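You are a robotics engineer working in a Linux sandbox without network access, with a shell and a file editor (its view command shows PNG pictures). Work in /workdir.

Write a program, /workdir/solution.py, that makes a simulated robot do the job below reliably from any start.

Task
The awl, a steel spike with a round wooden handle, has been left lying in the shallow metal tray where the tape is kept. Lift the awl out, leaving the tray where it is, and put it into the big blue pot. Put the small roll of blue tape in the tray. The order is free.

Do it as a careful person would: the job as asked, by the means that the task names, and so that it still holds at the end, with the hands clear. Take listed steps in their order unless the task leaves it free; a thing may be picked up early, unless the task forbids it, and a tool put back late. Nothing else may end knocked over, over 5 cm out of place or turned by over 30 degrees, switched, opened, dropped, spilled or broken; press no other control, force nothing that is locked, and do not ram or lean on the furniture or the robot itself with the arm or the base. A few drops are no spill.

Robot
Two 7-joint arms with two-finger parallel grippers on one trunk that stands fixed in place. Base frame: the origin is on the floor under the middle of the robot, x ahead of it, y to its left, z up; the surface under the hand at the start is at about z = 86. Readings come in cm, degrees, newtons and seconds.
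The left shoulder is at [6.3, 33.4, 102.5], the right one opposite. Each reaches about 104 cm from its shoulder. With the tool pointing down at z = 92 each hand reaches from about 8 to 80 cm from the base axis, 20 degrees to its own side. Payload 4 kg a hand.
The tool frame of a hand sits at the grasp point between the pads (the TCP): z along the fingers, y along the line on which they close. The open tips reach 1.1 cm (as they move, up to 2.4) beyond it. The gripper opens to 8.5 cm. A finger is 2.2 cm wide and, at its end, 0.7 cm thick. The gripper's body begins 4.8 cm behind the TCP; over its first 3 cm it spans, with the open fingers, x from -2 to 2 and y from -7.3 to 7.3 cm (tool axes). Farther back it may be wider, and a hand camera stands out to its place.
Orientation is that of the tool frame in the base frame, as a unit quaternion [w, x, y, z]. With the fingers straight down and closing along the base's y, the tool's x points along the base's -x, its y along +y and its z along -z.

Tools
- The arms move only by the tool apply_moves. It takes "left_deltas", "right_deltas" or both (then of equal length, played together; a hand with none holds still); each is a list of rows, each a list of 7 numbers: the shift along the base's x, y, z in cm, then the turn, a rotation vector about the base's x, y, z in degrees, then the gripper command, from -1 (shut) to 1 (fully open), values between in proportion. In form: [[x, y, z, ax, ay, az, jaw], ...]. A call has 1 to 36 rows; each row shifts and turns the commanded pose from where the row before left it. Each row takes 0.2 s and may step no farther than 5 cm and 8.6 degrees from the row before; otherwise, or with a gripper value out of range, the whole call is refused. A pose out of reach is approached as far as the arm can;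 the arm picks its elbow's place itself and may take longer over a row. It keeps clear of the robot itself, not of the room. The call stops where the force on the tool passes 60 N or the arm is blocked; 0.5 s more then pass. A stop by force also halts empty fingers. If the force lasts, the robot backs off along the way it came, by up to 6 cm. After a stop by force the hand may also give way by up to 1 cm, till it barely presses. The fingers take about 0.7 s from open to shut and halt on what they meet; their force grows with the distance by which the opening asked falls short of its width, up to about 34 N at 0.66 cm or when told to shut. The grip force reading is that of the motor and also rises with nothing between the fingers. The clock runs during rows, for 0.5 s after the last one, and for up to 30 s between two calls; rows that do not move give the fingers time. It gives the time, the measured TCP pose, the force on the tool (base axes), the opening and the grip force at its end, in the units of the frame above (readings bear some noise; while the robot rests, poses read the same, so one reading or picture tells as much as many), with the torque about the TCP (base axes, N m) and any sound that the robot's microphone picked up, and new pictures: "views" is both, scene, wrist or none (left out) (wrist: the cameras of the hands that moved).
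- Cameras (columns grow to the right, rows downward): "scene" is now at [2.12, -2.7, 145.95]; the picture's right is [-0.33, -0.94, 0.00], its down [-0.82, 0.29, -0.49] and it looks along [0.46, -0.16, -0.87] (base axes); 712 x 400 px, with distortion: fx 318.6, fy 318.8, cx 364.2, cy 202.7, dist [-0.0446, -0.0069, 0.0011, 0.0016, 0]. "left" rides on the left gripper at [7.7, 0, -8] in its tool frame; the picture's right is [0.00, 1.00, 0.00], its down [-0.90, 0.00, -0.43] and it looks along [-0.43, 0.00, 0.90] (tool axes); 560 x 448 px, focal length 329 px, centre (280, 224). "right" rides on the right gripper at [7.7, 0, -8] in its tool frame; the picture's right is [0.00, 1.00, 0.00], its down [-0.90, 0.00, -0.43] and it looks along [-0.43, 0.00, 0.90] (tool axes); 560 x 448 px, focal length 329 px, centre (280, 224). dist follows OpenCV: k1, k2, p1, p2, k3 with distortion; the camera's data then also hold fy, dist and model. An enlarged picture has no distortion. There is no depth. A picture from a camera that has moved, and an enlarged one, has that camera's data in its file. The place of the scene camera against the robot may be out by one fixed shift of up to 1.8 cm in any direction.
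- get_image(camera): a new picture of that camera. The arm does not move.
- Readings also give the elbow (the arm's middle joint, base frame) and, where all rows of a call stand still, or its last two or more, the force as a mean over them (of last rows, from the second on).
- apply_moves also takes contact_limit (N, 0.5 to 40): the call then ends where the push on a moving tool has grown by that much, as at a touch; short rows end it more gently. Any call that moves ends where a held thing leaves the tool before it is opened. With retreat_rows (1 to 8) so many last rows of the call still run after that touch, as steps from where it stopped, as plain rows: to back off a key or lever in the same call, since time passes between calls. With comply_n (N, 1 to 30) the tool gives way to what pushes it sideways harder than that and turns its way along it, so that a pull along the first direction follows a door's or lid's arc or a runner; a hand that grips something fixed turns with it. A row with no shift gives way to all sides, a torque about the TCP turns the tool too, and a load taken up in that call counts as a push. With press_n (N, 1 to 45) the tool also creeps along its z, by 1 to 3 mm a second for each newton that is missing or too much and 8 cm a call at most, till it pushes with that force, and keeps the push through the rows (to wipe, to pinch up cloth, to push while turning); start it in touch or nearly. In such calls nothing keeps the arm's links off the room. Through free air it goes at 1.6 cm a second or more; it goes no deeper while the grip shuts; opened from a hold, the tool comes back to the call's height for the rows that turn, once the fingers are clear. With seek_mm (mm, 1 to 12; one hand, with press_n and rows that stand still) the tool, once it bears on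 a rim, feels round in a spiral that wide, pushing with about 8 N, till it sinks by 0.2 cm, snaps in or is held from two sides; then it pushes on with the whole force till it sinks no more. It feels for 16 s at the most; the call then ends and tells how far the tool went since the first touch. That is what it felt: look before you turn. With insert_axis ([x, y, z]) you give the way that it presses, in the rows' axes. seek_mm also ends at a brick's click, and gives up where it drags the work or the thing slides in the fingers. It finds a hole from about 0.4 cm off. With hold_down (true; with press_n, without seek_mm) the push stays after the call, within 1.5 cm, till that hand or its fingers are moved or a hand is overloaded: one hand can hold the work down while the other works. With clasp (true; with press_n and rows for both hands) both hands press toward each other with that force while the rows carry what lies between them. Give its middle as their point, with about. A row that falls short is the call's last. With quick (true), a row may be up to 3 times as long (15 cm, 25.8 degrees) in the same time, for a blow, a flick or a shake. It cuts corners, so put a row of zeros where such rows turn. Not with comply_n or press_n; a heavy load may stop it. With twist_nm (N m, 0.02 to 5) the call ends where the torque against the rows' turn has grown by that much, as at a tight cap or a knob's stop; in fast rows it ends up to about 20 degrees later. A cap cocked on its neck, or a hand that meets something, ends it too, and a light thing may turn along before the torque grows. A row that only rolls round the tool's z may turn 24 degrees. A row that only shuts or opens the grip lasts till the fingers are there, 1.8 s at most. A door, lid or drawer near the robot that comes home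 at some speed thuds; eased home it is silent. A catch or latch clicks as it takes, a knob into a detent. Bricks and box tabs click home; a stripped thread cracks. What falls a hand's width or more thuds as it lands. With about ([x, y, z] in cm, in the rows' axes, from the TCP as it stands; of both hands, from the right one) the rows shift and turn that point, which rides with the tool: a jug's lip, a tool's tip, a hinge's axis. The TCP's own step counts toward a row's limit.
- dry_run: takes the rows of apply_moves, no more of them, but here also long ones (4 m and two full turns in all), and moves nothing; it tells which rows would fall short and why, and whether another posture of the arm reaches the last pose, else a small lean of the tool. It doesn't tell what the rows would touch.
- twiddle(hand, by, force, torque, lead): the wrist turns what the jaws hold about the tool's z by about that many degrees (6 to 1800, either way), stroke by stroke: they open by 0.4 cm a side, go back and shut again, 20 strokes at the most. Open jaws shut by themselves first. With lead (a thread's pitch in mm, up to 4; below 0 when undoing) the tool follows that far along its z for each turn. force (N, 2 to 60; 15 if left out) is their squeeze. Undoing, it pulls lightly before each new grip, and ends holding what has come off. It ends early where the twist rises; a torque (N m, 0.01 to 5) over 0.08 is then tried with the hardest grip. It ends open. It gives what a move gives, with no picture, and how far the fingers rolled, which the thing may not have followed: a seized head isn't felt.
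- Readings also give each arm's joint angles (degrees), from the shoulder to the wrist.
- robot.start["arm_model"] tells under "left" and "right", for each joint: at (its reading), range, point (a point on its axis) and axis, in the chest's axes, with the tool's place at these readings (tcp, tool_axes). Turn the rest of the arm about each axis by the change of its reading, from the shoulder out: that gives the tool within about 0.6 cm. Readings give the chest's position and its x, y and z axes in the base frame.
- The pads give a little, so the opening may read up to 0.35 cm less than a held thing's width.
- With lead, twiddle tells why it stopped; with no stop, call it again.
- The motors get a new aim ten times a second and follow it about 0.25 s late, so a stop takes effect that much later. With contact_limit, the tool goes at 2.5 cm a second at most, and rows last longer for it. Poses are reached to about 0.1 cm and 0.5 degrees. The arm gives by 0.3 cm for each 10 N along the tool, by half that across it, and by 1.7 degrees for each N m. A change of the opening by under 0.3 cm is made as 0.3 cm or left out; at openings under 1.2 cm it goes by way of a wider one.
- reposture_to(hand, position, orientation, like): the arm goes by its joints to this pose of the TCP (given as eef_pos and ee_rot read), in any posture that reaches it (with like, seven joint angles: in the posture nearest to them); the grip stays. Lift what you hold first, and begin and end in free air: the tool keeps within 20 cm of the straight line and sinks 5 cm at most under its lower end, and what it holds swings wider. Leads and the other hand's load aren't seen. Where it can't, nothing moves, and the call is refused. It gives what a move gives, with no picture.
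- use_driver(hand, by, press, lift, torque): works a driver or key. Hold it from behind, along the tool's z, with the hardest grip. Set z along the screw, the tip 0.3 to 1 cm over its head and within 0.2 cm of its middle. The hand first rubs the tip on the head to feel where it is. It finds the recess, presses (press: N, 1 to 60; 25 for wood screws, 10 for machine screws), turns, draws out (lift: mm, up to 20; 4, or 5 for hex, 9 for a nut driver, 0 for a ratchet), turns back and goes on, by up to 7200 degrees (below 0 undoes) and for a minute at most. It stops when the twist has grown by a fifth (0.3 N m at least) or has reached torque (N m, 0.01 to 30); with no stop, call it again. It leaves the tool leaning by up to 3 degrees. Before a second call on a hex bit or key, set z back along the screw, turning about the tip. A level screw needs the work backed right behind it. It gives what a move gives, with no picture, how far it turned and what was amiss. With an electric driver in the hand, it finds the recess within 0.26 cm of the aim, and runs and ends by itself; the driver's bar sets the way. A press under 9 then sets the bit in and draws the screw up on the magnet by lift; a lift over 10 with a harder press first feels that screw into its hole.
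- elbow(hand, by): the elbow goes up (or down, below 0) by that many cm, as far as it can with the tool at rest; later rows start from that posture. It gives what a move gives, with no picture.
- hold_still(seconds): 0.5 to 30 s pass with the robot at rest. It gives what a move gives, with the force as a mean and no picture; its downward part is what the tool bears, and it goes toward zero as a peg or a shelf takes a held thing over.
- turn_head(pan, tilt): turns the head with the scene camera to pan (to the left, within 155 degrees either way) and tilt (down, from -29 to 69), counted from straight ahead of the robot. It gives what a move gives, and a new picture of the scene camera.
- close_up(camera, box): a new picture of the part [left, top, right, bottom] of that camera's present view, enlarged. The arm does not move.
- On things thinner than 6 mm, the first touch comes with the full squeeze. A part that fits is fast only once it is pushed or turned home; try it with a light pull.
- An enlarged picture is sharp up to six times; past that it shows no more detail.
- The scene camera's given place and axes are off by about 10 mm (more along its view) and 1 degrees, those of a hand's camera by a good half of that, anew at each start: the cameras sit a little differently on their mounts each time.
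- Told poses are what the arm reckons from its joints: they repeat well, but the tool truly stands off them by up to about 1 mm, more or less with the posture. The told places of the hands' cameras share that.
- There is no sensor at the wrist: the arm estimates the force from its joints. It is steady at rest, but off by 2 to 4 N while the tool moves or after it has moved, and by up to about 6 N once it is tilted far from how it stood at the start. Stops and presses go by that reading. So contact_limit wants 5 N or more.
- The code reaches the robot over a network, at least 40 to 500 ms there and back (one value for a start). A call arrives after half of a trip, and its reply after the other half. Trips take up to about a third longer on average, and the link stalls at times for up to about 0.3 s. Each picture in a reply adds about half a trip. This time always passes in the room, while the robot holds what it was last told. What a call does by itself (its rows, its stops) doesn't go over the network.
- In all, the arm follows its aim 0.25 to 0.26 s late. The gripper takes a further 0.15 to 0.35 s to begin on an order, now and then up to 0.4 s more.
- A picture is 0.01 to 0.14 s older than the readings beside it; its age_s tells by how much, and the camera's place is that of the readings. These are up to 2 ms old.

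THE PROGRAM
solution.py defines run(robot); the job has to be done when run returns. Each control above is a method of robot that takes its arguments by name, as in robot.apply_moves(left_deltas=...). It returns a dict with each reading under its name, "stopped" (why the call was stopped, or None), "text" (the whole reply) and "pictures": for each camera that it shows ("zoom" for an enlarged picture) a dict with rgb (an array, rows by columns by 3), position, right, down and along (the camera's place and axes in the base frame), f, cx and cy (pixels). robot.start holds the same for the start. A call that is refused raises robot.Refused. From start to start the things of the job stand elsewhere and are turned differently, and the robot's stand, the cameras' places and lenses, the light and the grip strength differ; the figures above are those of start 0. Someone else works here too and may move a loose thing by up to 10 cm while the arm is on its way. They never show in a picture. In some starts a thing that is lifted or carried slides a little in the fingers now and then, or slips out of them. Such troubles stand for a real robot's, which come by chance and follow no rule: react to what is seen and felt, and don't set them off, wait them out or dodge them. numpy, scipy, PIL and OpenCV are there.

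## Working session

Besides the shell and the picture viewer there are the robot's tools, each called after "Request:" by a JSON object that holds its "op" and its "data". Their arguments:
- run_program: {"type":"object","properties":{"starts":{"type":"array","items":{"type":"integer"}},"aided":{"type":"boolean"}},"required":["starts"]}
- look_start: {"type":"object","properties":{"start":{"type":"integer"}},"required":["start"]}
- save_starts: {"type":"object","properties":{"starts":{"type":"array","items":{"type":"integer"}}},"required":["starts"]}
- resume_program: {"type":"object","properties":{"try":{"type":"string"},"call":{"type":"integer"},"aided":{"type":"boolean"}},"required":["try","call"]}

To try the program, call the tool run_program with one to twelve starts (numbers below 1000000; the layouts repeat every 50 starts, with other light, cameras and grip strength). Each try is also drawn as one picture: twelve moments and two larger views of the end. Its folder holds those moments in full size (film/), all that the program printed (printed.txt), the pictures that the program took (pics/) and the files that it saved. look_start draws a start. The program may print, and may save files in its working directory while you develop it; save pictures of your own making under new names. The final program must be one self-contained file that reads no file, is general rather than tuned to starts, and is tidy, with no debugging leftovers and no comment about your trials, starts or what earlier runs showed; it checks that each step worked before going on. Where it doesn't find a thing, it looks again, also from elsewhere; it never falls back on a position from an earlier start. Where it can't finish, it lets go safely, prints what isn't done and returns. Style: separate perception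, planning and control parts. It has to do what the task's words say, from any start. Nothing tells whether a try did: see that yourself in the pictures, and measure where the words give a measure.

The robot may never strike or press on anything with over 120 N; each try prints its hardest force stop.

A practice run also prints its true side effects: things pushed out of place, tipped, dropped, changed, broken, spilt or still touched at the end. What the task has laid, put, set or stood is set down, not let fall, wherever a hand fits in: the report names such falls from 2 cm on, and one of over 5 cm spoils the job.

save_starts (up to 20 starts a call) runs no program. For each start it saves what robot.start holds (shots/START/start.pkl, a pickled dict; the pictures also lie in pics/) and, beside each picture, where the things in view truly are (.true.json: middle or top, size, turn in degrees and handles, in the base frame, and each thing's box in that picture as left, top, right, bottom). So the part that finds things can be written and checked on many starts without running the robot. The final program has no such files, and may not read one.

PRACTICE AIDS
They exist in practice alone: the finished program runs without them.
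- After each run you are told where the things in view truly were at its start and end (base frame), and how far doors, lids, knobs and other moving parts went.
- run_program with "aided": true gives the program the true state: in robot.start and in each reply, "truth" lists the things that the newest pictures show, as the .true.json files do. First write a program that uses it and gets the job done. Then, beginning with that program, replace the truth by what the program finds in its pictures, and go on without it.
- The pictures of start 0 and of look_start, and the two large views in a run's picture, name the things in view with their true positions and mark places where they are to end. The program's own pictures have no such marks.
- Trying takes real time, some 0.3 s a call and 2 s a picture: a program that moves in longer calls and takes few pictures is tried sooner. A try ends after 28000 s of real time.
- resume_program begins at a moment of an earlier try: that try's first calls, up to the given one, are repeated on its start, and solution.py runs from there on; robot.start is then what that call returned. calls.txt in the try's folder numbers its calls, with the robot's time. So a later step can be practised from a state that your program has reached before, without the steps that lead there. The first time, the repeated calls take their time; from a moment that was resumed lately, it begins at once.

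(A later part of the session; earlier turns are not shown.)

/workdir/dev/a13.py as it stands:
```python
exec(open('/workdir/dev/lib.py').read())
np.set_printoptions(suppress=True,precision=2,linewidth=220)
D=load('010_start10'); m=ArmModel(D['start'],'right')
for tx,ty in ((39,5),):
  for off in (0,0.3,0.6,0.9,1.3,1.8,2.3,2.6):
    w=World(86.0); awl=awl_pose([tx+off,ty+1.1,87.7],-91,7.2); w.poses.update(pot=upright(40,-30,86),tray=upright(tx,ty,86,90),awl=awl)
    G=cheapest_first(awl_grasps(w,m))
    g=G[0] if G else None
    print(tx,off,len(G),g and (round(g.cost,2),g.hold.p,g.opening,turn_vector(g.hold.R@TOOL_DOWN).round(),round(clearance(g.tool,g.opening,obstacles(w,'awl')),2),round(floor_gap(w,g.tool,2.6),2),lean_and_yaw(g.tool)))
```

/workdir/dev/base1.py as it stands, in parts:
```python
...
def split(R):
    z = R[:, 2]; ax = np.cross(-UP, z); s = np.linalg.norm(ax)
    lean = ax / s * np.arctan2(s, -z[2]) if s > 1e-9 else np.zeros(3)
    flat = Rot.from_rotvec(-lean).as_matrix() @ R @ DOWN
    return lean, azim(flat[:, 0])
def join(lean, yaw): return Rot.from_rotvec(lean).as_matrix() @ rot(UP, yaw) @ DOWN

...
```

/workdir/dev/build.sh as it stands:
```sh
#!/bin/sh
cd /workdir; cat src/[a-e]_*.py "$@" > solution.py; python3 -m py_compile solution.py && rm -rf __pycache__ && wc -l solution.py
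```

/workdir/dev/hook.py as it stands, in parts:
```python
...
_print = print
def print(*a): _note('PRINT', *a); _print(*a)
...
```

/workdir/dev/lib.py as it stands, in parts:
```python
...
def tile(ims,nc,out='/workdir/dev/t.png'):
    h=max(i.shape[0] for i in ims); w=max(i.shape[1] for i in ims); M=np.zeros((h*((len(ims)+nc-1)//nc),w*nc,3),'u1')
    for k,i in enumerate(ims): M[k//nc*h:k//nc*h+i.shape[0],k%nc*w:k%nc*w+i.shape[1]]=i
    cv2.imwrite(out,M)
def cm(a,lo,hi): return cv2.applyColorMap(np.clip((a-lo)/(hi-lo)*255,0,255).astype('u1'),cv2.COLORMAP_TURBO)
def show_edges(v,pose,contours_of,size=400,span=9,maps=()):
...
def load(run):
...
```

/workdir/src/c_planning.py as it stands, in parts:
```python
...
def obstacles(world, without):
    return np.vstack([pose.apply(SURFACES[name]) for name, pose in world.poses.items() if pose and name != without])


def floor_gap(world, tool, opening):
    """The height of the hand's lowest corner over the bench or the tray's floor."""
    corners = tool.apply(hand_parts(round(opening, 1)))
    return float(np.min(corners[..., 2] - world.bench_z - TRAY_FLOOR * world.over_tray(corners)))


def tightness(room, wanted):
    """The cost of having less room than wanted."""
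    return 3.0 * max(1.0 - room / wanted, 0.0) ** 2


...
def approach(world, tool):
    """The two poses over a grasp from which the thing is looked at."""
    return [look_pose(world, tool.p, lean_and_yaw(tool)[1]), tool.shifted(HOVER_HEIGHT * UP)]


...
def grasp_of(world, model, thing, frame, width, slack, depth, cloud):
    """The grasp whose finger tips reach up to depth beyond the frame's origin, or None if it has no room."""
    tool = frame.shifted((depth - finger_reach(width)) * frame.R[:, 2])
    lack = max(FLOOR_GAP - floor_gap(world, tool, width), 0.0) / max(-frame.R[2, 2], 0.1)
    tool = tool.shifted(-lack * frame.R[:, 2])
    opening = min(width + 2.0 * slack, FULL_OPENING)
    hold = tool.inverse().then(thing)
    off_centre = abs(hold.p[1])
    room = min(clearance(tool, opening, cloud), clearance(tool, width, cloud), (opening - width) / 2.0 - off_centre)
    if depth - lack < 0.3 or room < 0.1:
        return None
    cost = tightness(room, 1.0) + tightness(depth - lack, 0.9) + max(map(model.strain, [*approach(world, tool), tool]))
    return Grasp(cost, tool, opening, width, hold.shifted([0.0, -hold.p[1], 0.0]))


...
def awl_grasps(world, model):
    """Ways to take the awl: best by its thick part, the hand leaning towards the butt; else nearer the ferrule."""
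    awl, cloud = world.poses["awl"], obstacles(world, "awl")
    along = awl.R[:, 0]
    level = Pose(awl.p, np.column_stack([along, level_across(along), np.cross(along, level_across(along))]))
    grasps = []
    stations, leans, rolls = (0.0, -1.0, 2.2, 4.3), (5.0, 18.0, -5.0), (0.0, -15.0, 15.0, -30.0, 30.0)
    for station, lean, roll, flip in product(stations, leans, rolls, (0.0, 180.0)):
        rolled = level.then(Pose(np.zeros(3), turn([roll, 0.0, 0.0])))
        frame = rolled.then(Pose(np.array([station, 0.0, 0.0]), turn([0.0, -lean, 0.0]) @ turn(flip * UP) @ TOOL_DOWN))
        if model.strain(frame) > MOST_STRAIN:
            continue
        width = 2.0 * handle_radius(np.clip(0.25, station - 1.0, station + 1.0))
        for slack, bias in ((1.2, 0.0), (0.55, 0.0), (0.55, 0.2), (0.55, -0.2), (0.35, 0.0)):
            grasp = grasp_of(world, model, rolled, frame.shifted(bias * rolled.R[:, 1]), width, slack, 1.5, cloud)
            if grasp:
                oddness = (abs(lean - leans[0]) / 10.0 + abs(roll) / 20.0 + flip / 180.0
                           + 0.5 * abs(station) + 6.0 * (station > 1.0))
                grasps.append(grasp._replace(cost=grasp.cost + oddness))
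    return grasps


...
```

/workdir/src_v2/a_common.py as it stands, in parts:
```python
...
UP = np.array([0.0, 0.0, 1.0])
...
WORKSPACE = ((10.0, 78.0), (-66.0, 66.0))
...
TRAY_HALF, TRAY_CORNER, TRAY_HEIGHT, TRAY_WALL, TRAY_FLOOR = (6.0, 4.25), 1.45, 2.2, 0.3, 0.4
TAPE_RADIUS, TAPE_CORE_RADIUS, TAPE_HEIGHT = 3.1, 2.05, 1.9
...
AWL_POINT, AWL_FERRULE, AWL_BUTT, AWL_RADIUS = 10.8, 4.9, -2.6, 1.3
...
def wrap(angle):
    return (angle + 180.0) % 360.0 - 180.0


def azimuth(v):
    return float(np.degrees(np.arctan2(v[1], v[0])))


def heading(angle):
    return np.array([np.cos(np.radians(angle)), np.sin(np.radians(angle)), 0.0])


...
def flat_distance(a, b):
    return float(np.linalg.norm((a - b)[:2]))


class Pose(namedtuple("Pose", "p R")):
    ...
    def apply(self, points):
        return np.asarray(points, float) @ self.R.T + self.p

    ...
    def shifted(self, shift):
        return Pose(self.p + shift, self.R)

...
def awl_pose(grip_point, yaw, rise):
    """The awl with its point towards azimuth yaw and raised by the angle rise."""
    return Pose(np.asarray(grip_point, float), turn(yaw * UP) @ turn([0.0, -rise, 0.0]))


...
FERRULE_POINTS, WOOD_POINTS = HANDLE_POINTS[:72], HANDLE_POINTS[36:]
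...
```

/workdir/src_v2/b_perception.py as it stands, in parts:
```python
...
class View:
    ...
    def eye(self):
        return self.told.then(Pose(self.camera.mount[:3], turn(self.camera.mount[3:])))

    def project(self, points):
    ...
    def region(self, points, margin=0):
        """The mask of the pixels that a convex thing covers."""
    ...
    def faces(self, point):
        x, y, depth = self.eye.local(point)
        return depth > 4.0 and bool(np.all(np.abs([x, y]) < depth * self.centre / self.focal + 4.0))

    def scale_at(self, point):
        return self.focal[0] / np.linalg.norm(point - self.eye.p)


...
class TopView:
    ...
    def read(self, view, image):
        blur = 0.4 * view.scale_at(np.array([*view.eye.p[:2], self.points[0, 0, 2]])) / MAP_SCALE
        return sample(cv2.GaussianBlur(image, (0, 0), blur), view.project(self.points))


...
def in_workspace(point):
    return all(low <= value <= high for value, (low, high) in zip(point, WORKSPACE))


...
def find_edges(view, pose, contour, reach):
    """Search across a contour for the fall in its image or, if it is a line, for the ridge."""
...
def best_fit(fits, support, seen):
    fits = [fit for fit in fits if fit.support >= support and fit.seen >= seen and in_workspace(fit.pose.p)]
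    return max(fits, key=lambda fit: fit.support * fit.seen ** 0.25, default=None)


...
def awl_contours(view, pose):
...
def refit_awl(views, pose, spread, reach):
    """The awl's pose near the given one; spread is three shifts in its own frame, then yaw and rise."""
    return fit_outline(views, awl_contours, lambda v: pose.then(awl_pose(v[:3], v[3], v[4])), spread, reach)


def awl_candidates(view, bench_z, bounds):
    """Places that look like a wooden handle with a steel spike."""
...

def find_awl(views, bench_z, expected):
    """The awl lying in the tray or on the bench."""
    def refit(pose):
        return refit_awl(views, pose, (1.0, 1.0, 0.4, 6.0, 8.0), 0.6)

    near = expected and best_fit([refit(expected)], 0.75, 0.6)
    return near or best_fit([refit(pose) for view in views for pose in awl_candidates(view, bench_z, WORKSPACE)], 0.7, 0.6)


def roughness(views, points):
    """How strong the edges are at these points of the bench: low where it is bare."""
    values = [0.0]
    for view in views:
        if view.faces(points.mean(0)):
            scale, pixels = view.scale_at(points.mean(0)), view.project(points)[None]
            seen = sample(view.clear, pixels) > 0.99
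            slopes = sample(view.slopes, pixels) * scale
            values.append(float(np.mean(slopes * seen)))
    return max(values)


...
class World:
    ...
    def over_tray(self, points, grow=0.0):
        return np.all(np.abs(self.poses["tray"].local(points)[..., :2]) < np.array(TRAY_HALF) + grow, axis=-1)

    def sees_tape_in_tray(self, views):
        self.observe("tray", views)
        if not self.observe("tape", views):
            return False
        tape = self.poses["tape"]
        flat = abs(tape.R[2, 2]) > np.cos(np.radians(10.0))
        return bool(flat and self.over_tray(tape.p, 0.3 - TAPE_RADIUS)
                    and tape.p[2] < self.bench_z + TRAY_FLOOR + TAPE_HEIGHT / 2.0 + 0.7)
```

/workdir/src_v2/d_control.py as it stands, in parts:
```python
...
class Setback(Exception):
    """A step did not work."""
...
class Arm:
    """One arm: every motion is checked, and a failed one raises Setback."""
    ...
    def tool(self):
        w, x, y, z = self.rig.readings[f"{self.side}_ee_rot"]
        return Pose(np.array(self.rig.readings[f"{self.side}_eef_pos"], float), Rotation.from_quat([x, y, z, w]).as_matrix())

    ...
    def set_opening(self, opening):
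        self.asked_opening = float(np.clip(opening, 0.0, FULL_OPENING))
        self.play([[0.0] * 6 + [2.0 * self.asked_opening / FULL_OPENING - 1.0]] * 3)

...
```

```bash
cd /workdir && python3 dev/show.py 011_start26 16 40 | cut -c1-230; python3 dev/show.py 011_start28 16 42 | cut -c1-230
```

```text
       find pot 1 ([42.03, -28.99, 86.02], 'x', [1.0, 0.0, 0.0], 's0.91 v1.00') 0.0s
       find tray 1 ([44.04, 5.03, 86.02], 'x', [0.01, 1.0, 0.0], 's0.82 v1.00') 1.1s
       find tape 1 ([52.94, 28.02, 87.1], 'x', [0.0, 0.0, 1.0], 's1.00 v1.00') 0.0s
       find pot 1 ([42.03, -28.99, 86.02], 'x', [1.0, 0.0, 0.0], 's0.91 v1.00') 0.0s
18 apply_mov search_awl>look_down_at>bring_up>travel>move t30.0 r [ 43.9   5.  109.1] w8.51 F[-1  0  0] q[ 40  32 -11  55   6  93  46] 
19 look right [awl [44.6, 2.0, 88.1] -91.0 11] [pot [42.1, -29.0, 91.0] 161.0 0] [tape [52.9, 28.1, 86.9] 28.0 0] [tray [44.0, 5.0, 87.1] -90.0 0]
       find pot 1 None 0.0s
       find awl 1 ([44.55, 6.06, 87.82], 'x', [-0.02, -1.0, 0.08], 's0.91 v1.00') 1.3s
21 apply_mov take>hover>bring_up>travel>move t34.1 r [ 44.4   6.3 103. ] w8.51 F[ 0 -1 -1] q[ 40  35 -10  62   6  84  40] 
22 look scene
23 look right
       find awl 2 ([44.56, 6.14, 88.15], 'x', [-0.02, -1.0, 0.07], 's0.79 v1.00') 0.0s
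       find tray 2 ([43.91, 4.99, 86.02], 'x', [0.0, 1.0, 0.0], 's0.86 v1.00') 0.0s
25 apply_mov take>hover>move t38.2 r [44.   6.5 92.9] w3.69 F[-1  2 -1] q[54 37 -3 79 22 66 23] 
26 look scene
27 look right
       find awl 2 ([25.63, 8.6, 87.64], 'x', [-0.02, -1.0, 0.01], 's0.72 v1.00') 2.8s
28 apply_mov take>hover>bring_up>travel>rise>move t44.7 r [ 44.    6.5 103.1] w3.69 F[ 1  0 -2] q[ 41  34 -10  62   6  84  39] 
30 apply_mov take>hover>bring_up>travel>move t46.7 r [ 25.6   8.6 103. ] w8.51 F[1 1 0] q[ 56  22 -12  82   5  76  20] 
31 look scene
32 look right
       find awl 2 ([44.59, 5.99, 87.76], 'x', [-0.0, -1.0, 0.07], 's0.81 v1.00') 2.8s
34 apply_mov take>hover>bring_up>travel>move t53.0 r [ 44.2   6.3 102.9] w8.51 F[ 0  0 -2] q[ 40  35 -10  61   5  85  41] 
35 look scene
36 look right
       find awl 2 ([44.54, 6.12, 88.13], 'x', [-0.02, -1.0, 0.07], 's0.81 v1.00') 0.0s
       find tray 2 ([43.89, 4.98, 86.02], 'x', [0.0, 1.0, 0.0], 's0.87 v1.00') 0.0s
38 apply_mov take>hover>move t56.3 r [44.   6.4 93. ] w3.76 F[ 1  1 -1] q[55 37 -1 79 20 65 24] 
39 look scene
40 look right
       find awl 2 ([44.52, 6.22, 87.9], 'x', [-0.02, -0.99, 0.1], 's0.76 v1.00') 0.0s
41 apply_mov take>grip>move t58.1 r [43.9  6.5 92.5] w3.76 F[-2  0 -1] q[55 37 -1 79 20 64 24] 
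       find pot 1 ([53.29, -39.99, 86.0], 'x', [1.0, 0.0, 0.0], 's1.00 v1.00') 0.0s
       find tray 1 ([44.07, 0.01, 86.0], 'x', [0.01, 1.0, 0.0], 's0.80 v1.00') 1.1s
       find tape 1 ([52.9, 12.73, 87.18], 'x', [-0.0, 0.0, 1.0], 's0.99 v1.00') 0.0s
       find pot 1 ([53.29, -39.99, 86.0], 'x', [1.0, 0.0, 0.0], 's1.00 v1.00') 0.0s
18 apply_mov search_awl>look_down_at>bring_up>travel>move t27.9 r [ 44.1  -0.  109. ] w8.51 F[1 2 2] q[ 35  28 -10  63   5  90  47] 
19 look right [awl [44.6, -3.0, 88.1] -91.0 11] [pot [53.4, -40.0, 91.0] 6.0 0] [tape [52.9, 12.7, 86.9] -100.0 0] [tray [44.0, 0.0, 87.1] -90.0 0]
       find pot 1 ([53.27, -39.91, 86.0], 'x', [1.0, 0.0, 0.0], 's1.00 v0.38') 0.0s
       find awl 1 ([44.59, 1.1, 87.83], 'x', [-0.02, -1.0, 0.06], 's0.89 v1.00') 1.4s
21 apply_mov take>hover>bring_up>travel>move t31.5 r [ 44.4   1.2 103. ] w8.51 F[2 1 2] q[37 29 -8 71  4 80 44] 
22 look scene
23 look right
       find awl 2 ([44.59, 1.17, 88.26], 'x', [-0.02, -1.0, 0.06], 's0.76 v1.00') 0.0s
       find tray 2 ([43.96, -0.01, 86.0], 'x', [0.0, 1.0, 0.0], 's0.85 v1.00') 0.0s
25 apply_mov take>hover>move t34.6 r [43.7  1.5 93.2] w3.76 F[ 1 -1  3] q[63 29  4 99 38 50  4] 
26 look scene
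27 look right
       find awl 2 ([44.58, 1.2, 87.84], 'x', [-0.02, -0.99, 0.11], 's0.80 v0.81') 0.0s
28 apply_mov take>grip>move t35.9 r [43.8  1.3 92.7] w3.76 F[ 1 -2  3] q[ 63  30   4 100  38  50   4] 
29 apply_mov take>grip>feel_towards t38.1 r [43.8  1.5 89.7] w3.76 F[ 4 -1  4] q[ 64  33   5 101  40  46   1] 
30 apply_mov take>grip>set_opening t39.7 r [43.8  1.5 89.7] w2.56 F[ 4 -1  4] q[ 64  32   5 101  40  46   1] 
31 apply_mov take>move t41.1 r [43.7  1.5 94.5] w2.56 F[2 1 2] q[62 28  3 98 37 53  6] 
33 apply_mov set_down>move t47.5 r [ 53.3 -37.2 109.7] w2.56 F[2 0 4] q[-34  35  -8  68 -37 100 117] 
34 look scene [awl [53.3, -38.2, 104.9] -90.0 65]
35 look right
36 look scene
       in hand awl ([53.37, -38.11, 105.15], 'shift', [-0.0, 0.01, -0.54], 'turn', [-0.0, -2.0, 0.0], 's0.87 v1.00')
       find pot 2 ([53.29, -39.99, 86.0], 'x', [1.0, 0.0, 0.0], 's1.00 v1.00') 0.0s
37 apply_mov set_down>lower>move t49.3 r [ 53.2 -37.8 109.7] w2.56 F[1 1 2] q[-35  36  -8  67 -38 101 118] 
38 apply_mov set_down>lower>feel_towards t54.7 r [ 53.3 -37.8 100.3] w2.56 F[2 2 4] q[-36  40  -8  77 -36  90 126] 
39 look scene [awl [53.3, -38.6, 95.5] -90.0 67]
40 look right [awl [53.3, -38.7, 95.5] -90.0 67]
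41 look scene
       in hand awl ([53.29, -38.58, 95.54], 'shift', [0.09, 0.04, -0.2], 'turn', [-0.0, -1.0, -0.0], 's0.86 v1.00')
       find pot 2 ([53.4, -40.02, 86.0], 'x', [1.0, 0.0, 0.0], 's0.98 v0.66') 0.0s
42 apply_mov set_down>lower>feel_towards t57.8 r [ 53.3 -39.   97.1] w2.56 F[0 1 3] q[-37  44  -9  77 -36  89 130] 
43 apply_mov set_down>release>set_opening t59.4 r [ 53.3 -38.9  97.1] w3.55 F[0 1 3] q[-37  44  -9  77 -36  89 130] 
```

```bash
cd /workdir && cat > dev/b1.py <<'EOF'
exec(open('/workdir/dev/a2.py').read().split("if __name__")[0])
ims=[]
for run,idx in (('011_start26',(22,23,26,27)),('011_start29',(22,23,26,27))):
    D=load(run); t=D['truth'](19)['awl']; P=awl_pose([t['centre'][0]+0.07*0,t['centre'][1]+4.05,87.7],-91,7.2)
    for i in idx:
        v=D['view'](i); ims+=show_edges(v,P,awl_contours,size=380,span=8,maps=[cm(v.woodiness,-.6,.6)])
tile(ims,4)
EOF
python3 dev/b1.py
```

```text
(no output)
```

View /workdir/dev/t.png

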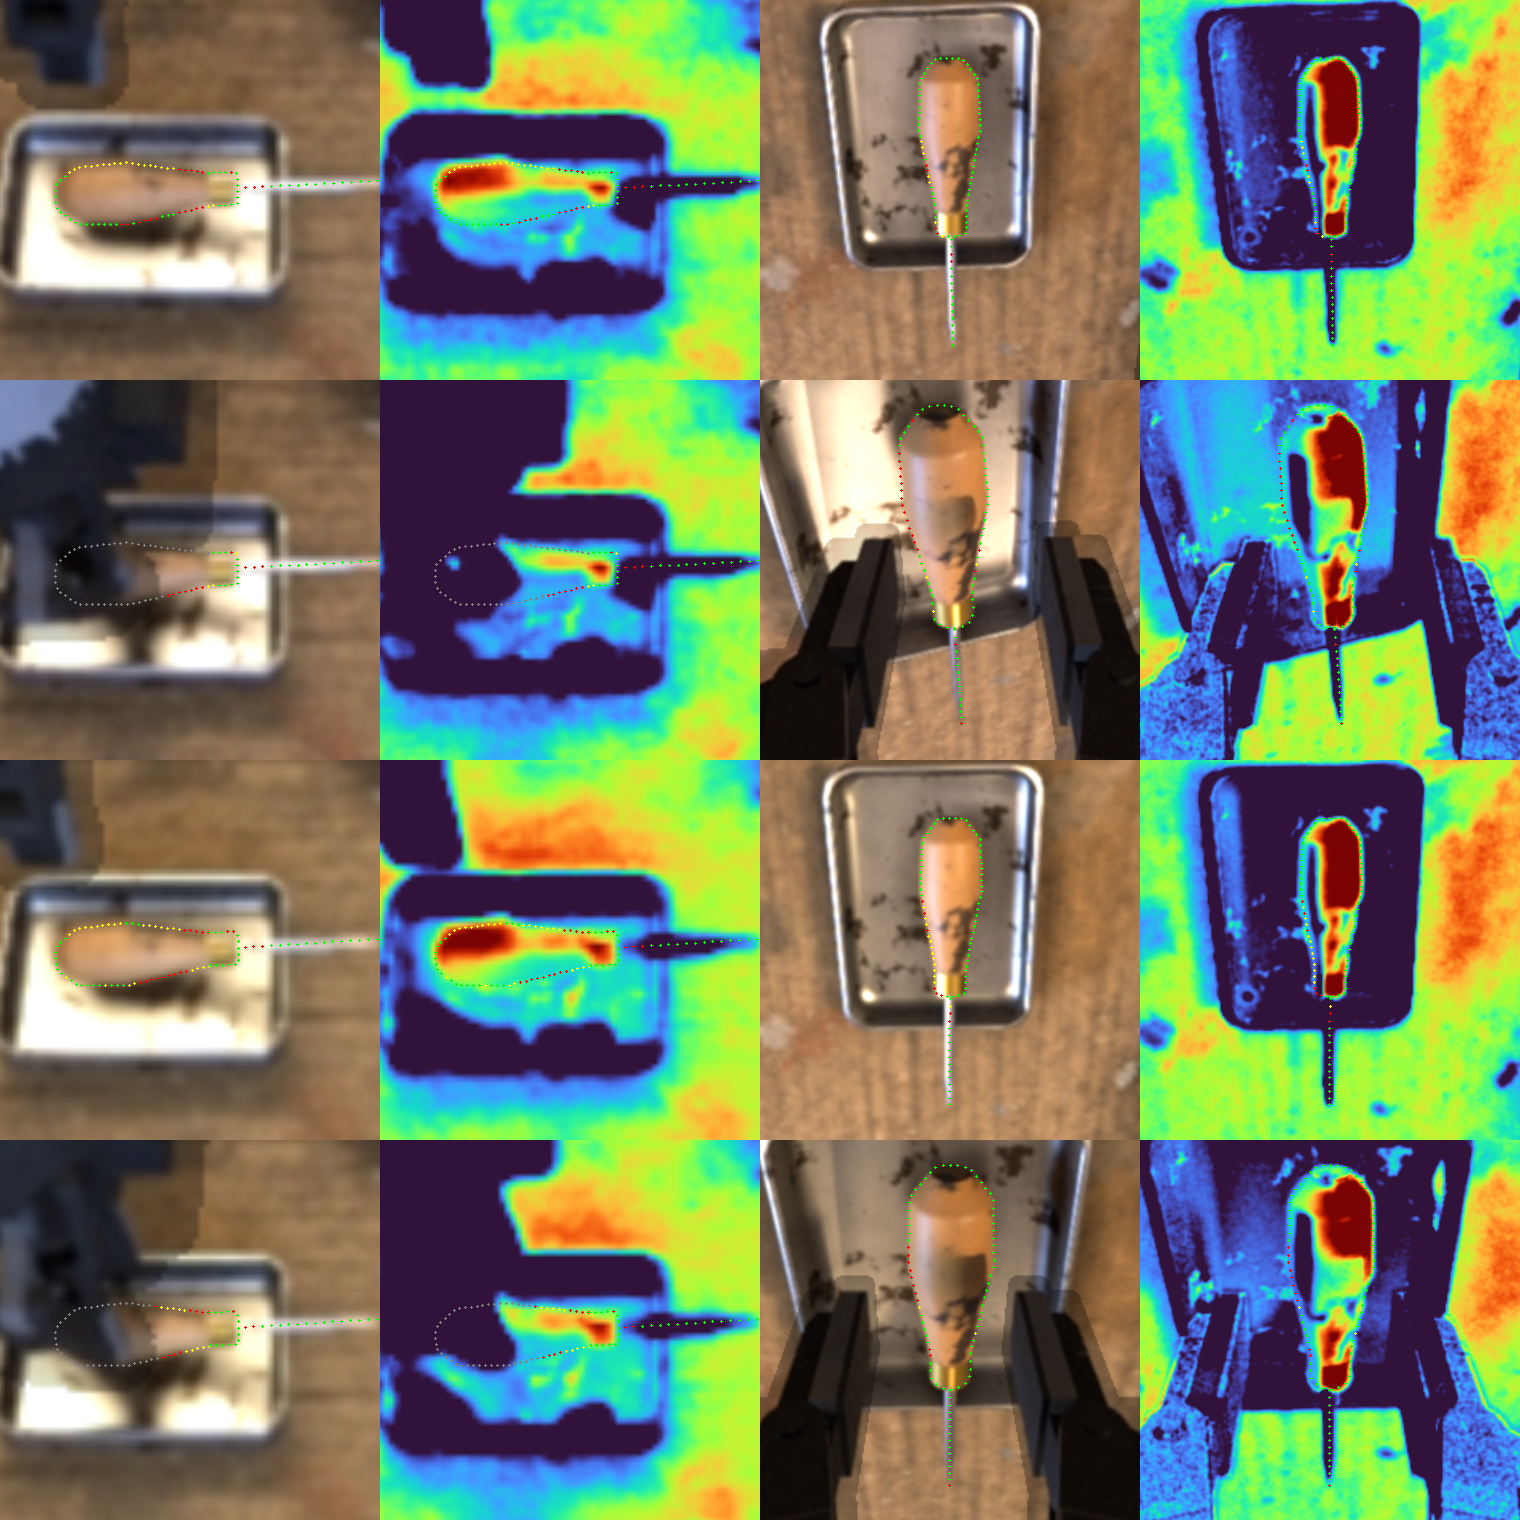

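```bash
cd /workdir && cat > dev/b2.py <<'EOF'
# collect hand views with a lying awl (truth) and views without it
exec(open('/workdir/dev/a2.py').read().split("if __name__")[0])
def lying(t):
    # axis rise from the bounding-box tilt: in the tray 11 -> 7.2; on the bench lower
    rise={11:7.2}.get(round(t['tilt']),None)
    return t,rise
def cases(pattern):
    for run in sorted(sum([glob.glob('/workdir/runs/'+p) for p in pattern],[])):
        run=run.split('/')[-1]
        try: D=load(run)
        except Exception as e: continue
        last=None
        for i,e in enumerate(D['log'],1):
            T=D['truth'](i)
            if e['stack'][-1]=='set_opening' and 'grip' in e['stack']: last=None
            if 'awl' in T and e['control']=='get_image' and 'lower' not in e['stack']: last=T['awl']
            if e['control']=='get_image' and e['stack'][0]!='get_ready': yield run,D,i,e,last
if __name__=='__main__':
    rows=[]
    for run,D,i,e,last in cases(['009*','010*','011*']):
        if e['args']['camera']=='scene' or last is None or e['stack'][0]!='awl_into_pot' or 'lower' in e['stack'] or last['centre'][2]>89: continue
        v=D['view'](i)
        P=awl_pose(np.array(last['centre'])-4.05*heading(last['yaw']),last['yaw'],7.2 if last['tilt']>9 else 0); P.p[2]=87.7 if last['tilt']>9 else 87.3
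        if not v.faces(P.p): continue
        f=refit_awl([v],P.shifted([.15,.15,.1]),(1.0, 1.0, 0.4, 6.0, 8.0), 0.6)
        rows.append((v.eye.p[2]-86,f.support,f.seen,*(f.pose.p-P.p),wrap(azimuth(f.pose.R[:,0])-last['yaw']),np.degrees(np.arcsin(f.pose.R[2,0])),last['tilt']))
        if f.support<0.8 or last['tilt']<9 or last['tilt']>13: print(run,i,np.array(rows[-1]))
    R=np.array(rows)
    for lo,hi in ((0,20),(20,28),(28,50)):
        m=(R[:,0]>lo)&(R[:,0]<hi)&(abs(R[:,8]-11)<1); print(lo,hi,m.sum(),'\n mean',R[m].mean(0),'\n sd',R[m].std(0),'\n min',R[m].min(0),'\n max',R[m].max(0))
EOF
time python3 dev/b2.py
```

```text
009_start10 38 [32.02  0.91  1.   -0.08 -0.03  0.51 -0.68  5.83  8.  ]
009_start10 42 [26.34  0.94  1.   -0.07 -0.02  0.63 -0.71  7.07  8.  ]
009_start10 46 [12.97  0.89  1.   -0.02  0.05  0.6  -0.84  6.95  8.  ]
009_start10 59 [32.21  0.93  1.   -0.01 -0.05  0.49 -0.35  4.77  7.  ]
009_start10 63 [26.33  0.92  1.   -0.02 -0.03  0.64 -0.43  5.83  7.  ]
009_start10 67 [12.66  0.9   1.    0.04 -0.01  0.54 -0.47  8.33  7.  ]
009_start15 40 [ 30.99   0.93   0.48  -0.07  -0.09   0.    -1.08   4.7  154.  ]
009_start15 43 [ 30.98   0.76   1.    -0.11   0.29   0.35  -1.84   2.67 154.  ]
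009_start15 49 [ 26.6    0.97   1.    -0.01  -0.14  -0.12   0.01  -5.41 154.  ]
009_start15 53 [ 14.71   0.82   1.     0.02  -0.05  -0.35   0.06  -5.92 154.  ]
009_start15 83 [ 30.97   0.69   1.    -0.18   0.26   0.3   -1.76   6.09 152.  ]
009_start15 89 [ 26.44   0.92   1.    -0.07  -0.13  -0.16   0.15  -5.1  152.  ]
009_start15 93 [ 14.77   0.81   1.    -0.05  -0.07  -0.35   0.16  -5.89 152.  ]
009_start15 106 [ 30.95   0.89   0.96  -0.03   0.16   0.34  -2.06   6.45 132.  ]
009_start15 110 [ 25.14   0.93   0.99  -0.07   0.18   0.4   -0.52   5.51 132.  ]
009_start15 114 [ 13.65   0.92   1.     0.04  -0.06  -0.38   0.3   -5.96 132.  ]
011_start22 19 [31.03  0.8   1.   -0.01  0.15  0.28  0.18  7.26 11.  ]
011_start22 40 [30.96  0.9   1.    0.02  0.19  0.25 -0.31  6.93 52.  ]
011_start22 44 [24.95  0.9   1.    0.02  0.2   0.25 -0.34  6.33 52.  ]
011_start22 48 [13.08  0.92  1.    0.03  0.24  0.11 -0.33  6.87 52.  ]
011_start24 40 [ 29.93   0.87   1.    -0.06   0.11   0.15  -3.22   6.79 159.  ]
011_start24 44 [ 23.93   0.84   1.     0.01   0.03   0.05  -0.08   4.17 159.  ]
011_start24 48 [ 13.29   0.88   1.     0.01   0.07  -0.25  -0.44  -6.09 159.  ]
011_start26 27 [13.83  0.76  1.   -0.13  0.13  0.09 -0.23  7.05 11.  ]
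011_start28 27 [13.2   0.76  0.8  -0.    0.04 -0.03 -1.01  7.81 11.  ]
0 20 26 
 mean [12.69  0.93  0.99 -0.07  0.12  0.08 -0.12  6.86 11.  ] 
 sd [1.02 0.06 0.04 0.05 0.06 0.09 0.27 0.59 0.  ] 
 min [10.57  0.76  0.8  -0.2  -0.   -0.11 -1.01  5.92 11.  ] 
 max [14.45  0.99  1.    0.05  0.22  0.26  0.3   7.81 11.  ]
20 28 27 
 mean [25.06  0.91  1.   -0.09  0.09  0.3  -0.1   8.59 11.  ] 
 sd [0.78 0.02 0.   0.04 0.06 0.07 0.15 1.5  0.  ] 
 min [22.7   0.86  1.   -0.18 -0.04  0.07 -0.46  5.08 11.  ] 
 max [26.21  0.97  1.    0.    0.17  0.42  0.16 10.29 11.  ]
28 50 25 
 mean [31.06  0.92  1.   -0.11  0.09  0.26 -0.2   8.35 11.  ] 
 sd [0.81 0.04 0.   0.05 0.06 0.04 0.21 0.63 0.  ] 
 min [28.85  0.8   1.   -0.25 -0.01  0.19 -0.54  7.   11.  ] 
 max [32.33  0.97  1.    0.01  0.21  0.35  0.45  9.62 11.  ]
real	0m4.029s
user	0m3.629s
sys	0m0.551s
```

```bash
cd /workdir && cat > dev/b3.py <<'EOF'
exec(open('/workdir/dev/b2.py').read().split("if __name__")[0])
from multiprocessing import Pool
import os
def parts(v,pose):
    out=[]
    for con in awl_contours(v,pose):
        e=find_edges(v,pose,con,0); m=((v.project(pose.apply(con.points))-e.pixels)*con.normals).sum(1)
        out.append((e.found&e.seen&(abs(m)<1.2+0.06*v.scale_at(pose.p))).sum()/max(e.seen.sum(),1))
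    return out
def job(pat):
    cv2.setNumThreads(1); out=[]
    for run,D,i,e,last in cases([pat]):
        if 'lower' in e['stack']: continue
        v=D['view'](i)
        for c in awl_candidates(v,D['z'],WORKSPACE):
            f=refit_awl([v],c,(1.0, 1.0, 0.4, 6.0, 8.0), 0.6)
            if f.seen<0.6 or not in_workspace(f.pose.p): continue
            true=last is not None and flat_distance(f.pose.apply([4,0,0]),np.array(last['centre']))<1.5
            inner=v.region(f.pose.apply(WOOD_POINTS))&(v.clear>0)
            out.append((run,i,e['args']['camera'],true,f.support,f.seen,parts(v,f.pose),f.pose,float(np.median(v.woodiness[inner])) if inner.any() else 0))
    return out
if __name__=='__main__':
    runs=[r.split('/')[-1] for r in sorted(glob.glob('/workdir/runs/009*')+glob.glob('/workdir/runs/01[01]*'))]
    with Pool(os.cpu_count()) as p: R=sum(p.map(job,runs),[])
    pickle.dump([(*r[:7],tuple(r[7]),r[8]) for r in R],open('/workdir/dev/fp.pkl','wb'))
    for cam in ('scene','hand'):
        S=[r for r in R if (r[2]=='scene')==(cam=='scene')]
        print(cam,'true',len([r for r in S if r[3]]),np.sort([r[4] for r in S if r[3]])[:12])
        for r in sorted([r for r in S if not r[3]],key=lambda r:-r[4])[:12]: print('  ',r[0],r[1],'%.2f %.2f'%r[4:6],np.array(r[6]),r[7].p,'%.2f'%r[8])
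        print(' lowest true:')
        for r in sorted([r for r in S if r[3]],key=lambda r:r[4])[:6]: print('  ',r[0],r[1],'%.2f %.2f'%r[4:6],np.array(r[6]),r[7].p,'%.2f'%r[8])
EOF
nproc; time python3 dev/b3.py
```

```text
2Traceback (most recent call last):
  File "/workdir/dev/b3.py", line 1, in <module>
    exec(open('/workdir/dev/b2.py').read().split("if __name__")[0])
    ~~~~^^^^^^^^^^^^^^^^^^^^^^^^^^^^^^^^^^^^^^^^^^^^^^^^^^^^^^^^^^^
  File "<string>", line 2
    exec(open('/workdir/dev/a2.py').read().split("
                                                 ^
SyntaxError: unterminated string literal (detected at line 2)

real	0m0.035s
user	0m0.027s
sys	0m0.008s
```

```bash
cd /workdir && cat > dev/lib2.py <<'EOF'
exec(open('/workdir/dev/lib.py').read())
np.set_printoptions(suppress=True,precision=2,linewidth=200)
def awl_truth(t,down=True):
    p=awl_pose([0,0,0],t['yaw'],-t['tilt'] if down else t['tilt']); return p.shifted(np.array(t['centre'])-p.apply([4.0,0,0]))
def cases(pattern):
    for run in sorted(sum([glob.glob('/workdir/runs/'+p) for p in pattern],[])):
        run=run.split('/')[-1]
        try: D=load(run)
        except Exception as e: continue
        last=None
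        for i,e in enumerate(D['log'],1):
            T=D['truth'](i)
            if e['stack'][-1]=='set_opening' and 'grip' in e['stack']: last=None
            if 'awl' in T and e['control']=='get_image' and 'lower' not in e['stack']: last=T['awl']
            if e['control']=='get_image' and e['stack'][0]!='get_ready': yield run,D,i,e,last
def parts(v,pose):
    out=[]
    for con in awl_contours(v,pose):
        e=find_edges(v,pose,con,0); m=((v.project(pose.apply(con.points))-e.pixels)*con.normals).sum(1)
        out.append((e.found&e.seen&(abs(m)<1.2+0.06*v.scale_at(pose.p))).sum()/max(e.seen.sum(),1))
    return out
EOF
python3 - <<'EOF'
s=open('/workdir/dev/b3.py').read().split('\n')
s[0]="exec(open('/workdir/dev/lib2.py').read())"
s='\n'.join(s); a=s.index('def parts'); b=s.index('def job')
open('/workdir/dev/b3.py','w').write(s[:a]+s[b:])
EOF
time OMP_NUM_THREADS=1 OPENBLAS_NUM_THREADS=1 python3 dev/b3.py
```

```text
scene true 37 [0.6  0.6  0.61 0.63 0.64 0.64 0.65 0.67 0.68 0.68 0.69 0.7 ]
   011_start26 26 0.72 1.00 [0.78 0.14 1.  ] [25.63  8.6  87.64] 0.25
   011_start26 31 0.65 0.91 [0.72 0.   1.  ] [25.56  7.03 87.65] 0.23
   011_start26 35 0.64 1.00 [0.57 0.5  1.  ] [ 25.7  -10.86  87.62] 0.20
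   011_start26 22 0.62 1.00 [0.66 0.21 0.75] [25.6   9.12 87.65] 0.26
   011_start26 67 0.62 1.00 [0.66 0.14 0.88] [25.56  8.8  87.68] 0.25
   011_start26 71 0.62 1.00 [0.67 0.21 0.94] [25.57  9.08 87.66] 0.25
   011_start25 54 0.60 1.00 [0.55 0.36 0.94] [ 17.25 -34.99  87.6 ] 0.67
   011_start26 39 0.60 1.00 [0.62 0.07 1.  ] [25.6   8.81 87.64] 0.25
   011_start26 71 0.60 1.00 [0.53 0.5  0.88] [ 25.71 -11.01  87.66] 0.21
   011_start19 51 0.60 1.00 [0.55 0.31 0.93] [ 22.1  -52.56  87.56] 0.36
   010_start10 16 0.59 1.00 [0.48 0.64 0.94] [ 21.37 -30.99  87.67] 0.41
   010_start10 22 0.59 1.00 [0.48 0.64 0.94] [ 21.38 -30.98  87.66] 0.40
 lowest true:
   009_start15 74 0.60 1.00 [0.6  0.13 0.94] [33.81 -6.98 87.62] 0.38
   009_start15 37 0.60 1.00 [0.45 0.93 0.81] [35.01 -7.96 87.55] 0.35
   009_start15 103 0.61 1.00 [0.53 0.5  1.  ] [ 31.19 -23.38  87.63] 0.33
   009_start15 48 0.63 0.85 [0.67 0.14 1.  ] [33.52 -7.22 87.61] 0.15
   009_start15 22 0.64 1.00 [0.55 0.64 0.94] [40.04 11.28 87.58] 0.03
   009_start15 109 0.64 1.00 [0.57 0.5  1.  ] [ 31.2  -23.38  87.64] 0.32
hand true 106 [0.29 0.39 0.46 0.48 0.55 0.64 0.65 0.72 0.72 0.72 0.72 0.73]
   011_start27 107 0.66 1.00 [0.7  0.36 0.69] [58.57  3.5  87.75] 0.31
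   009_start16 27 0.65 1.00 [0.48 0.91 1.  ] [44.67  3.94 87.13] -0.00
   011_start27 19 0.61 1.00 [0.58 0.36 0.88] [59.2  -5.58 87.52] 0.37
   011_start19 19 0.60 1.00 [0.58 0.36 0.88] [54.2  -0.55 87.43] 0.32
   009_start10 67 0.59 1.00 [0.44 0.91 1.  ] [38.83  1.68 87.48] 0.07
   009_start9 19 0.58 0.88 [0.44 0.62 0.93] [49.29 -7.23 87.61] -0.18
   009_start10 46 0.58 1.00 [0.45 0.64 1.  ] [39.34  2.22 87.48] 0.07
   009_start8 27 0.58 1.00 [0.44 0.82 1.  ] [34.65 -1.15 87.18] -0.05
   011_start22 44 0.57 1.00 [0.48 0.71 0.62] [46.02  1.73 87.69] -0.61
   009_start8 85 0.54 1.00 [0.47 0.29 0.94] [49.16  4.29 87.58] 0.14
   011_start22 40 0.53 1.00 [0.52 0.71 0.56] [46.05  1.89 87.66] -0.66
   009_start12 27 0.53 1.00 [0.46 0.36 1.  ] [39.49  4.02 87.36] 0.00
 lowest true:
   011_start24 48 0.29 1.00 [0.28 0.31 0.6 ] [ 43.93 -11.61  87.51] 0.39
   011_start24 44 0.39 1.00 [0.34 0.36 0.44] [ 44.01 -11.82  87.59] 0.54
   011_start23 27 0.46 1.00 [0.46 0.75 0.29] [35.38 12.36 87.89] -0.17
   009_start10 46 0.48 1.00 [0.38 0.73 0.86] [39.89  3.82 87.43] 0.15
   011_start22 40 0.55 1.00 [0.6  0.07 0.88] [45.28 -2.5  87.41] 0.06
   009_start15 89 0.64 1.00 [0.64 0.71 0.75] [33.83 -8.07 87.74] 0.40
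real	5m31.801s
user	10m16.827s
sys	0m7.092s
```

```bash
cd /workdir && ls dev && diff -r src src_v2; ps aux | grep -c "dev/b3"
```

```text
a1.py
a10.py
a11.py
a12.py
a13.py
a2.py
a3.py
a4.py
a5.py
a6.py
a7.py
a8.py
a9.py
aided1.py
b1.py
b2.py
b3.py
base1.py
build.sh
feat.py
fp.pkl
hook.py
lib.py
lib2.py
m1.png
m2.png
m3.png
meas.py
meas2.py
mont.py
rel.py
show.py
sum.py
summ.py
t.png
t1.py
t2.py
t3.py
t4.py
t5.py
t6.py
t7.py
tile.py
diff -r src/c_planning.py src_v2/c_planning.py
133c133
<     room = min(clearance(tool, opening, cloud), clearance(tool, width, cloud), (opening - width) / 2.0 - off_centre)
---
>     room = min(clearance(tool, opening, cloud), (opening - width) / 2.0 - off_centre)
150,151c150
<     stations, leans, rolls = (0.0, -1.0, 2.2, 4.3), (5.0, 18.0, -5.0), (0.0, -15.0, 15.0, -30.0, 30.0)
<     for station, lean, roll, flip in product(stations, leans, rolls, (0.0, 180.0)):
---
>     for station, lean, roll, flip in product((0.0, -1.0, 2.2, 4.3), (13.0, 24.0, 0.0), (0.0, -15.0, 15.0, -30.0, 30.0), (0.0, 180.0)):
158c157
<             grasp = grasp_of(world, model, rolled, frame.shifted(bias * rolled.R[:, 1]), width, slack, 1.5, cloud)
---
>             grasp = grasp_of(world, model, rolled, frame.shifted(bias * rolled.R[:, 1]), width, slack, 1.3, cloud)
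160,161c159
<                 oddness = (abs(lean - leans[0]) / 10.0 + abs(roll) / 20.0 + flip / 180.0
<                            + 0.5 * abs(station) + 6.0 * (station > 1.0))
---
>                 oddness = abs(lean - 13.0) / 20.0 + abs(roll) / 20.0 + flip / 180.0 + 0.5 * abs(station) + 6.0 * (station > 1.0)
1
```

```bash
cd /workdir && python3 - <<'EOF'
p='src/b_perception.py'; s=open(p).read()
a=s.index('def find_awl('); b=s.index('def roughness(')
s=s[:a]+'''def find_awl(views, bench_z, expected):
    """The awl lying in the tray or on the bench, in the nearest view only: from afar its edges mislead."""
    view = min(views, key=lambda view: view.eye.p[2])

    def best_of(poses):
        return best_fit([refit_awl([view], pose, (1.0, 1.0, 0.4, 6.0, 8.0), 0.6) for pose in poses], 0.7, 0.6)

    return (expected and best_of([expected])) or best_of(awl_candidates(view, bench_z, WORKSPACE))


'''+s[b:]
s=s.replace('''    def sees_tape_in_tray(self, views):''','''    def floor_under(self, points):
        return self.bench_z + TRAY_FLOOR * self.over_tray(points)

    def sees_tape_in_tray(self, views):''')
s=s.replace('''                    and tape.p[2] < self.bench_z + TRAY_FLOOR + TAPE_HEIGHT / 2.0 + 0.7)''','''                    and tape.p[2] < self.floor_under(tape.p) + TAPE_HEIGHT / 2.0 + 0.7)''')
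open(p,'w').write(s)
p='src/c_planning.py'; s=open(p).read()
s=s.replace('''    return float(np.min(corners[..., 2] - world.bench_z - TRAY_FLOOR * world.over_tray(corners)))
''','''    return float(np.min(corners[..., 2] - world.floor_under(corners)))


def settled(world, pose, height):
    """A thing's pose with its origin at this height over the floor, unless it clearly lies on something else."""
    gap = pose.p[2] - world.floor_under(pose.p) - height
    return pose.shifted(-gap * UP) if gap < 0.7 else pose
''')
s=s.replace('''    awl, cloud = world.poses["awl"], obstacles(world, "awl")
''','''    awl, cloud = settled(world, world.poses["awl"], AWL_RADIUS), obstacles(world, "awl")
''')
s=s.replace('''    if depth - lack < 0.3 or room < 0.1:
        return None
    cost = tightness(room, 1.0) + tightness(depth - lack, 0.9) + max(map(model.strain, [*approach(world, tool), tool]))
''','''    if depth - lack < 0.25 or room < 0.05:
        return None
    strain = max(map(model.strain, [*approach(world, tool), tool]))
    cost = tightness(room, 1.0) + 2.0 * tightness(depth - lack, 1.0) + strain
''')
s=s.replace("(0.0, -15.0, 15.0, -30.0, 30.0)\n","(0.0, -15.0, 15.0, -30.0, 30.0, -45.0, 45.0)\n")
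open(p,'w').write(s)
EOF
sed -i 's/for off in .*/for off in (0,0.3,0.6,0.7,0.8,0.9,1.1,1.3,1.8,2.3,2.6):/' dev/a13.py; time python3 dev/a13.py
```

```text
39 0 408 (np.float64(0.63), array([0.  , 0.  , 1.36]), 3.7, array([-0.,  5., -0.]), 0.62, 0.15, (array([-12.2 ,   0.21,   0.  ]), -91.0))
39 0.3 378 (np.float64(1.29), array([0.  , 0.  , 1.36]), 3.3, array([-0.,  5., -0.]), 0.52, 0.15, (array([-12.2 ,   0.21,   0.  ]), -91.0))
39 0.6 324 (np.float64(1.82), array([0.  , 0.  , 1.36]), 3.3, array([-0.,  5., -0.]), 0.23, 0.15, (array([-12.2 ,   0.21,   0.  ]), -91.0))
39 0.7 300 (np.float64(2.07), array([0.  , 0.  , 1.36]), 3.7, array([-0.,  5., -0.]), 0.17, 0.15, (array([-12.2 ,   0.21,   0.  ]), -91.0))
39 0.8 264 (np.float64(2.07), array([0.  , 0.  , 1.36]), 3.7, array([-0.,  5., -0.]), 0.18, 0.15, (array([-12.2 ,   0.21,   0.  ]), -91.0))
39 0.9 246 (np.float64(2.59), array([0.  , 0.  , 1.36]), 3.3, array([-0.,  5., -0.]), 0.08, 0.15, (array([-12.2 ,   0.21,   0.  ]), -91.0))
39 1.1 186 (np.float64(4.32), array([0.  , 0.  , 1.69]), 3.7, array([ 0., -5.,  0.]), 0.26, 0.15, (array([ -2.24, -14.91,   0.  ]), -89.3966812064744))
39 1.3 128 (np.float64(4.57), array([-0.  ,  0.  ,  1.74]), 3.7, array([ 0., -5.,  0.]), 0.26, 0.15, (array([ -2.24, -14.91,   0.  ]), -89.3966812064744))
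39 1.8 40 (np.float64(11.66), array([4.28, 0.  , 1.08]), 3.9346478873239437, array([-0.,  5., -0.]), 0.2, -0.09, (array([-12.29, -29.9 ,   0.  ]), -90.40719676217225))
39 2.3 14 (np.float64(13.5), array([2.19, 0.  , 1.98]), 4.668169014084507, array([-0., -5.,  0.]), 0.45, 0.09, (array([ -1.82, -29.85,   0.  ]), -87.73747230754452))
39 2.6 2 (np.float64(14.38), array([2.19, 0.  , 2.1 ]), 3.3681690140845073, array([-0., -5.,  0.]), 0.13, 0.09, (array([ -1.82, -29.85,   0.  ]), -87.73747230754452))
real	0m7.894s
user	0m5.019s
sys	0m2.753s
```

```bash
cd /workdir && cat > dev/drop.py <<'EOF'


# ---- development: let the load go once on each carry, to practise the recovery ----
_DROPPED = {}
_RANGE = {'awl': (0.0, 0.9), 'tape': (0.45, 0.95)}
_play = Arm.play
def _dropping(self, rows, **options):
    names = [f.name for f in traceback.extract_stack()]
    if self.load and 'set_down' in names and 'lower' not in names and self.load.name not in _DROPPED and len(rows) > 4:
        name = self.load.name
        rng = np.random.default_rng(int(abs(self.rig.robot.start['pictures']['scene']['position'][0]) * 1e4) + len(name))
        k = _DROPPED[name] = max(1, int(rng.uniform(*_RANGE[name]) * len(rows)))
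        _play(self, rows[:k], **options)
        self.load = None
        _print('inject', name, k, 'of', len(rows), np.round(self.tool.p, 1))
        self.set_opening(self.opening + 1.0); self.set_opening(0.0)
        raise Setback(f"the {name} was let go")
    return _play(self, rows, **options)
Arm.play = _dropping
EOF
dev/build.sh dev/hook.py dev/drop.py
```

```text
1429 solution.py
```

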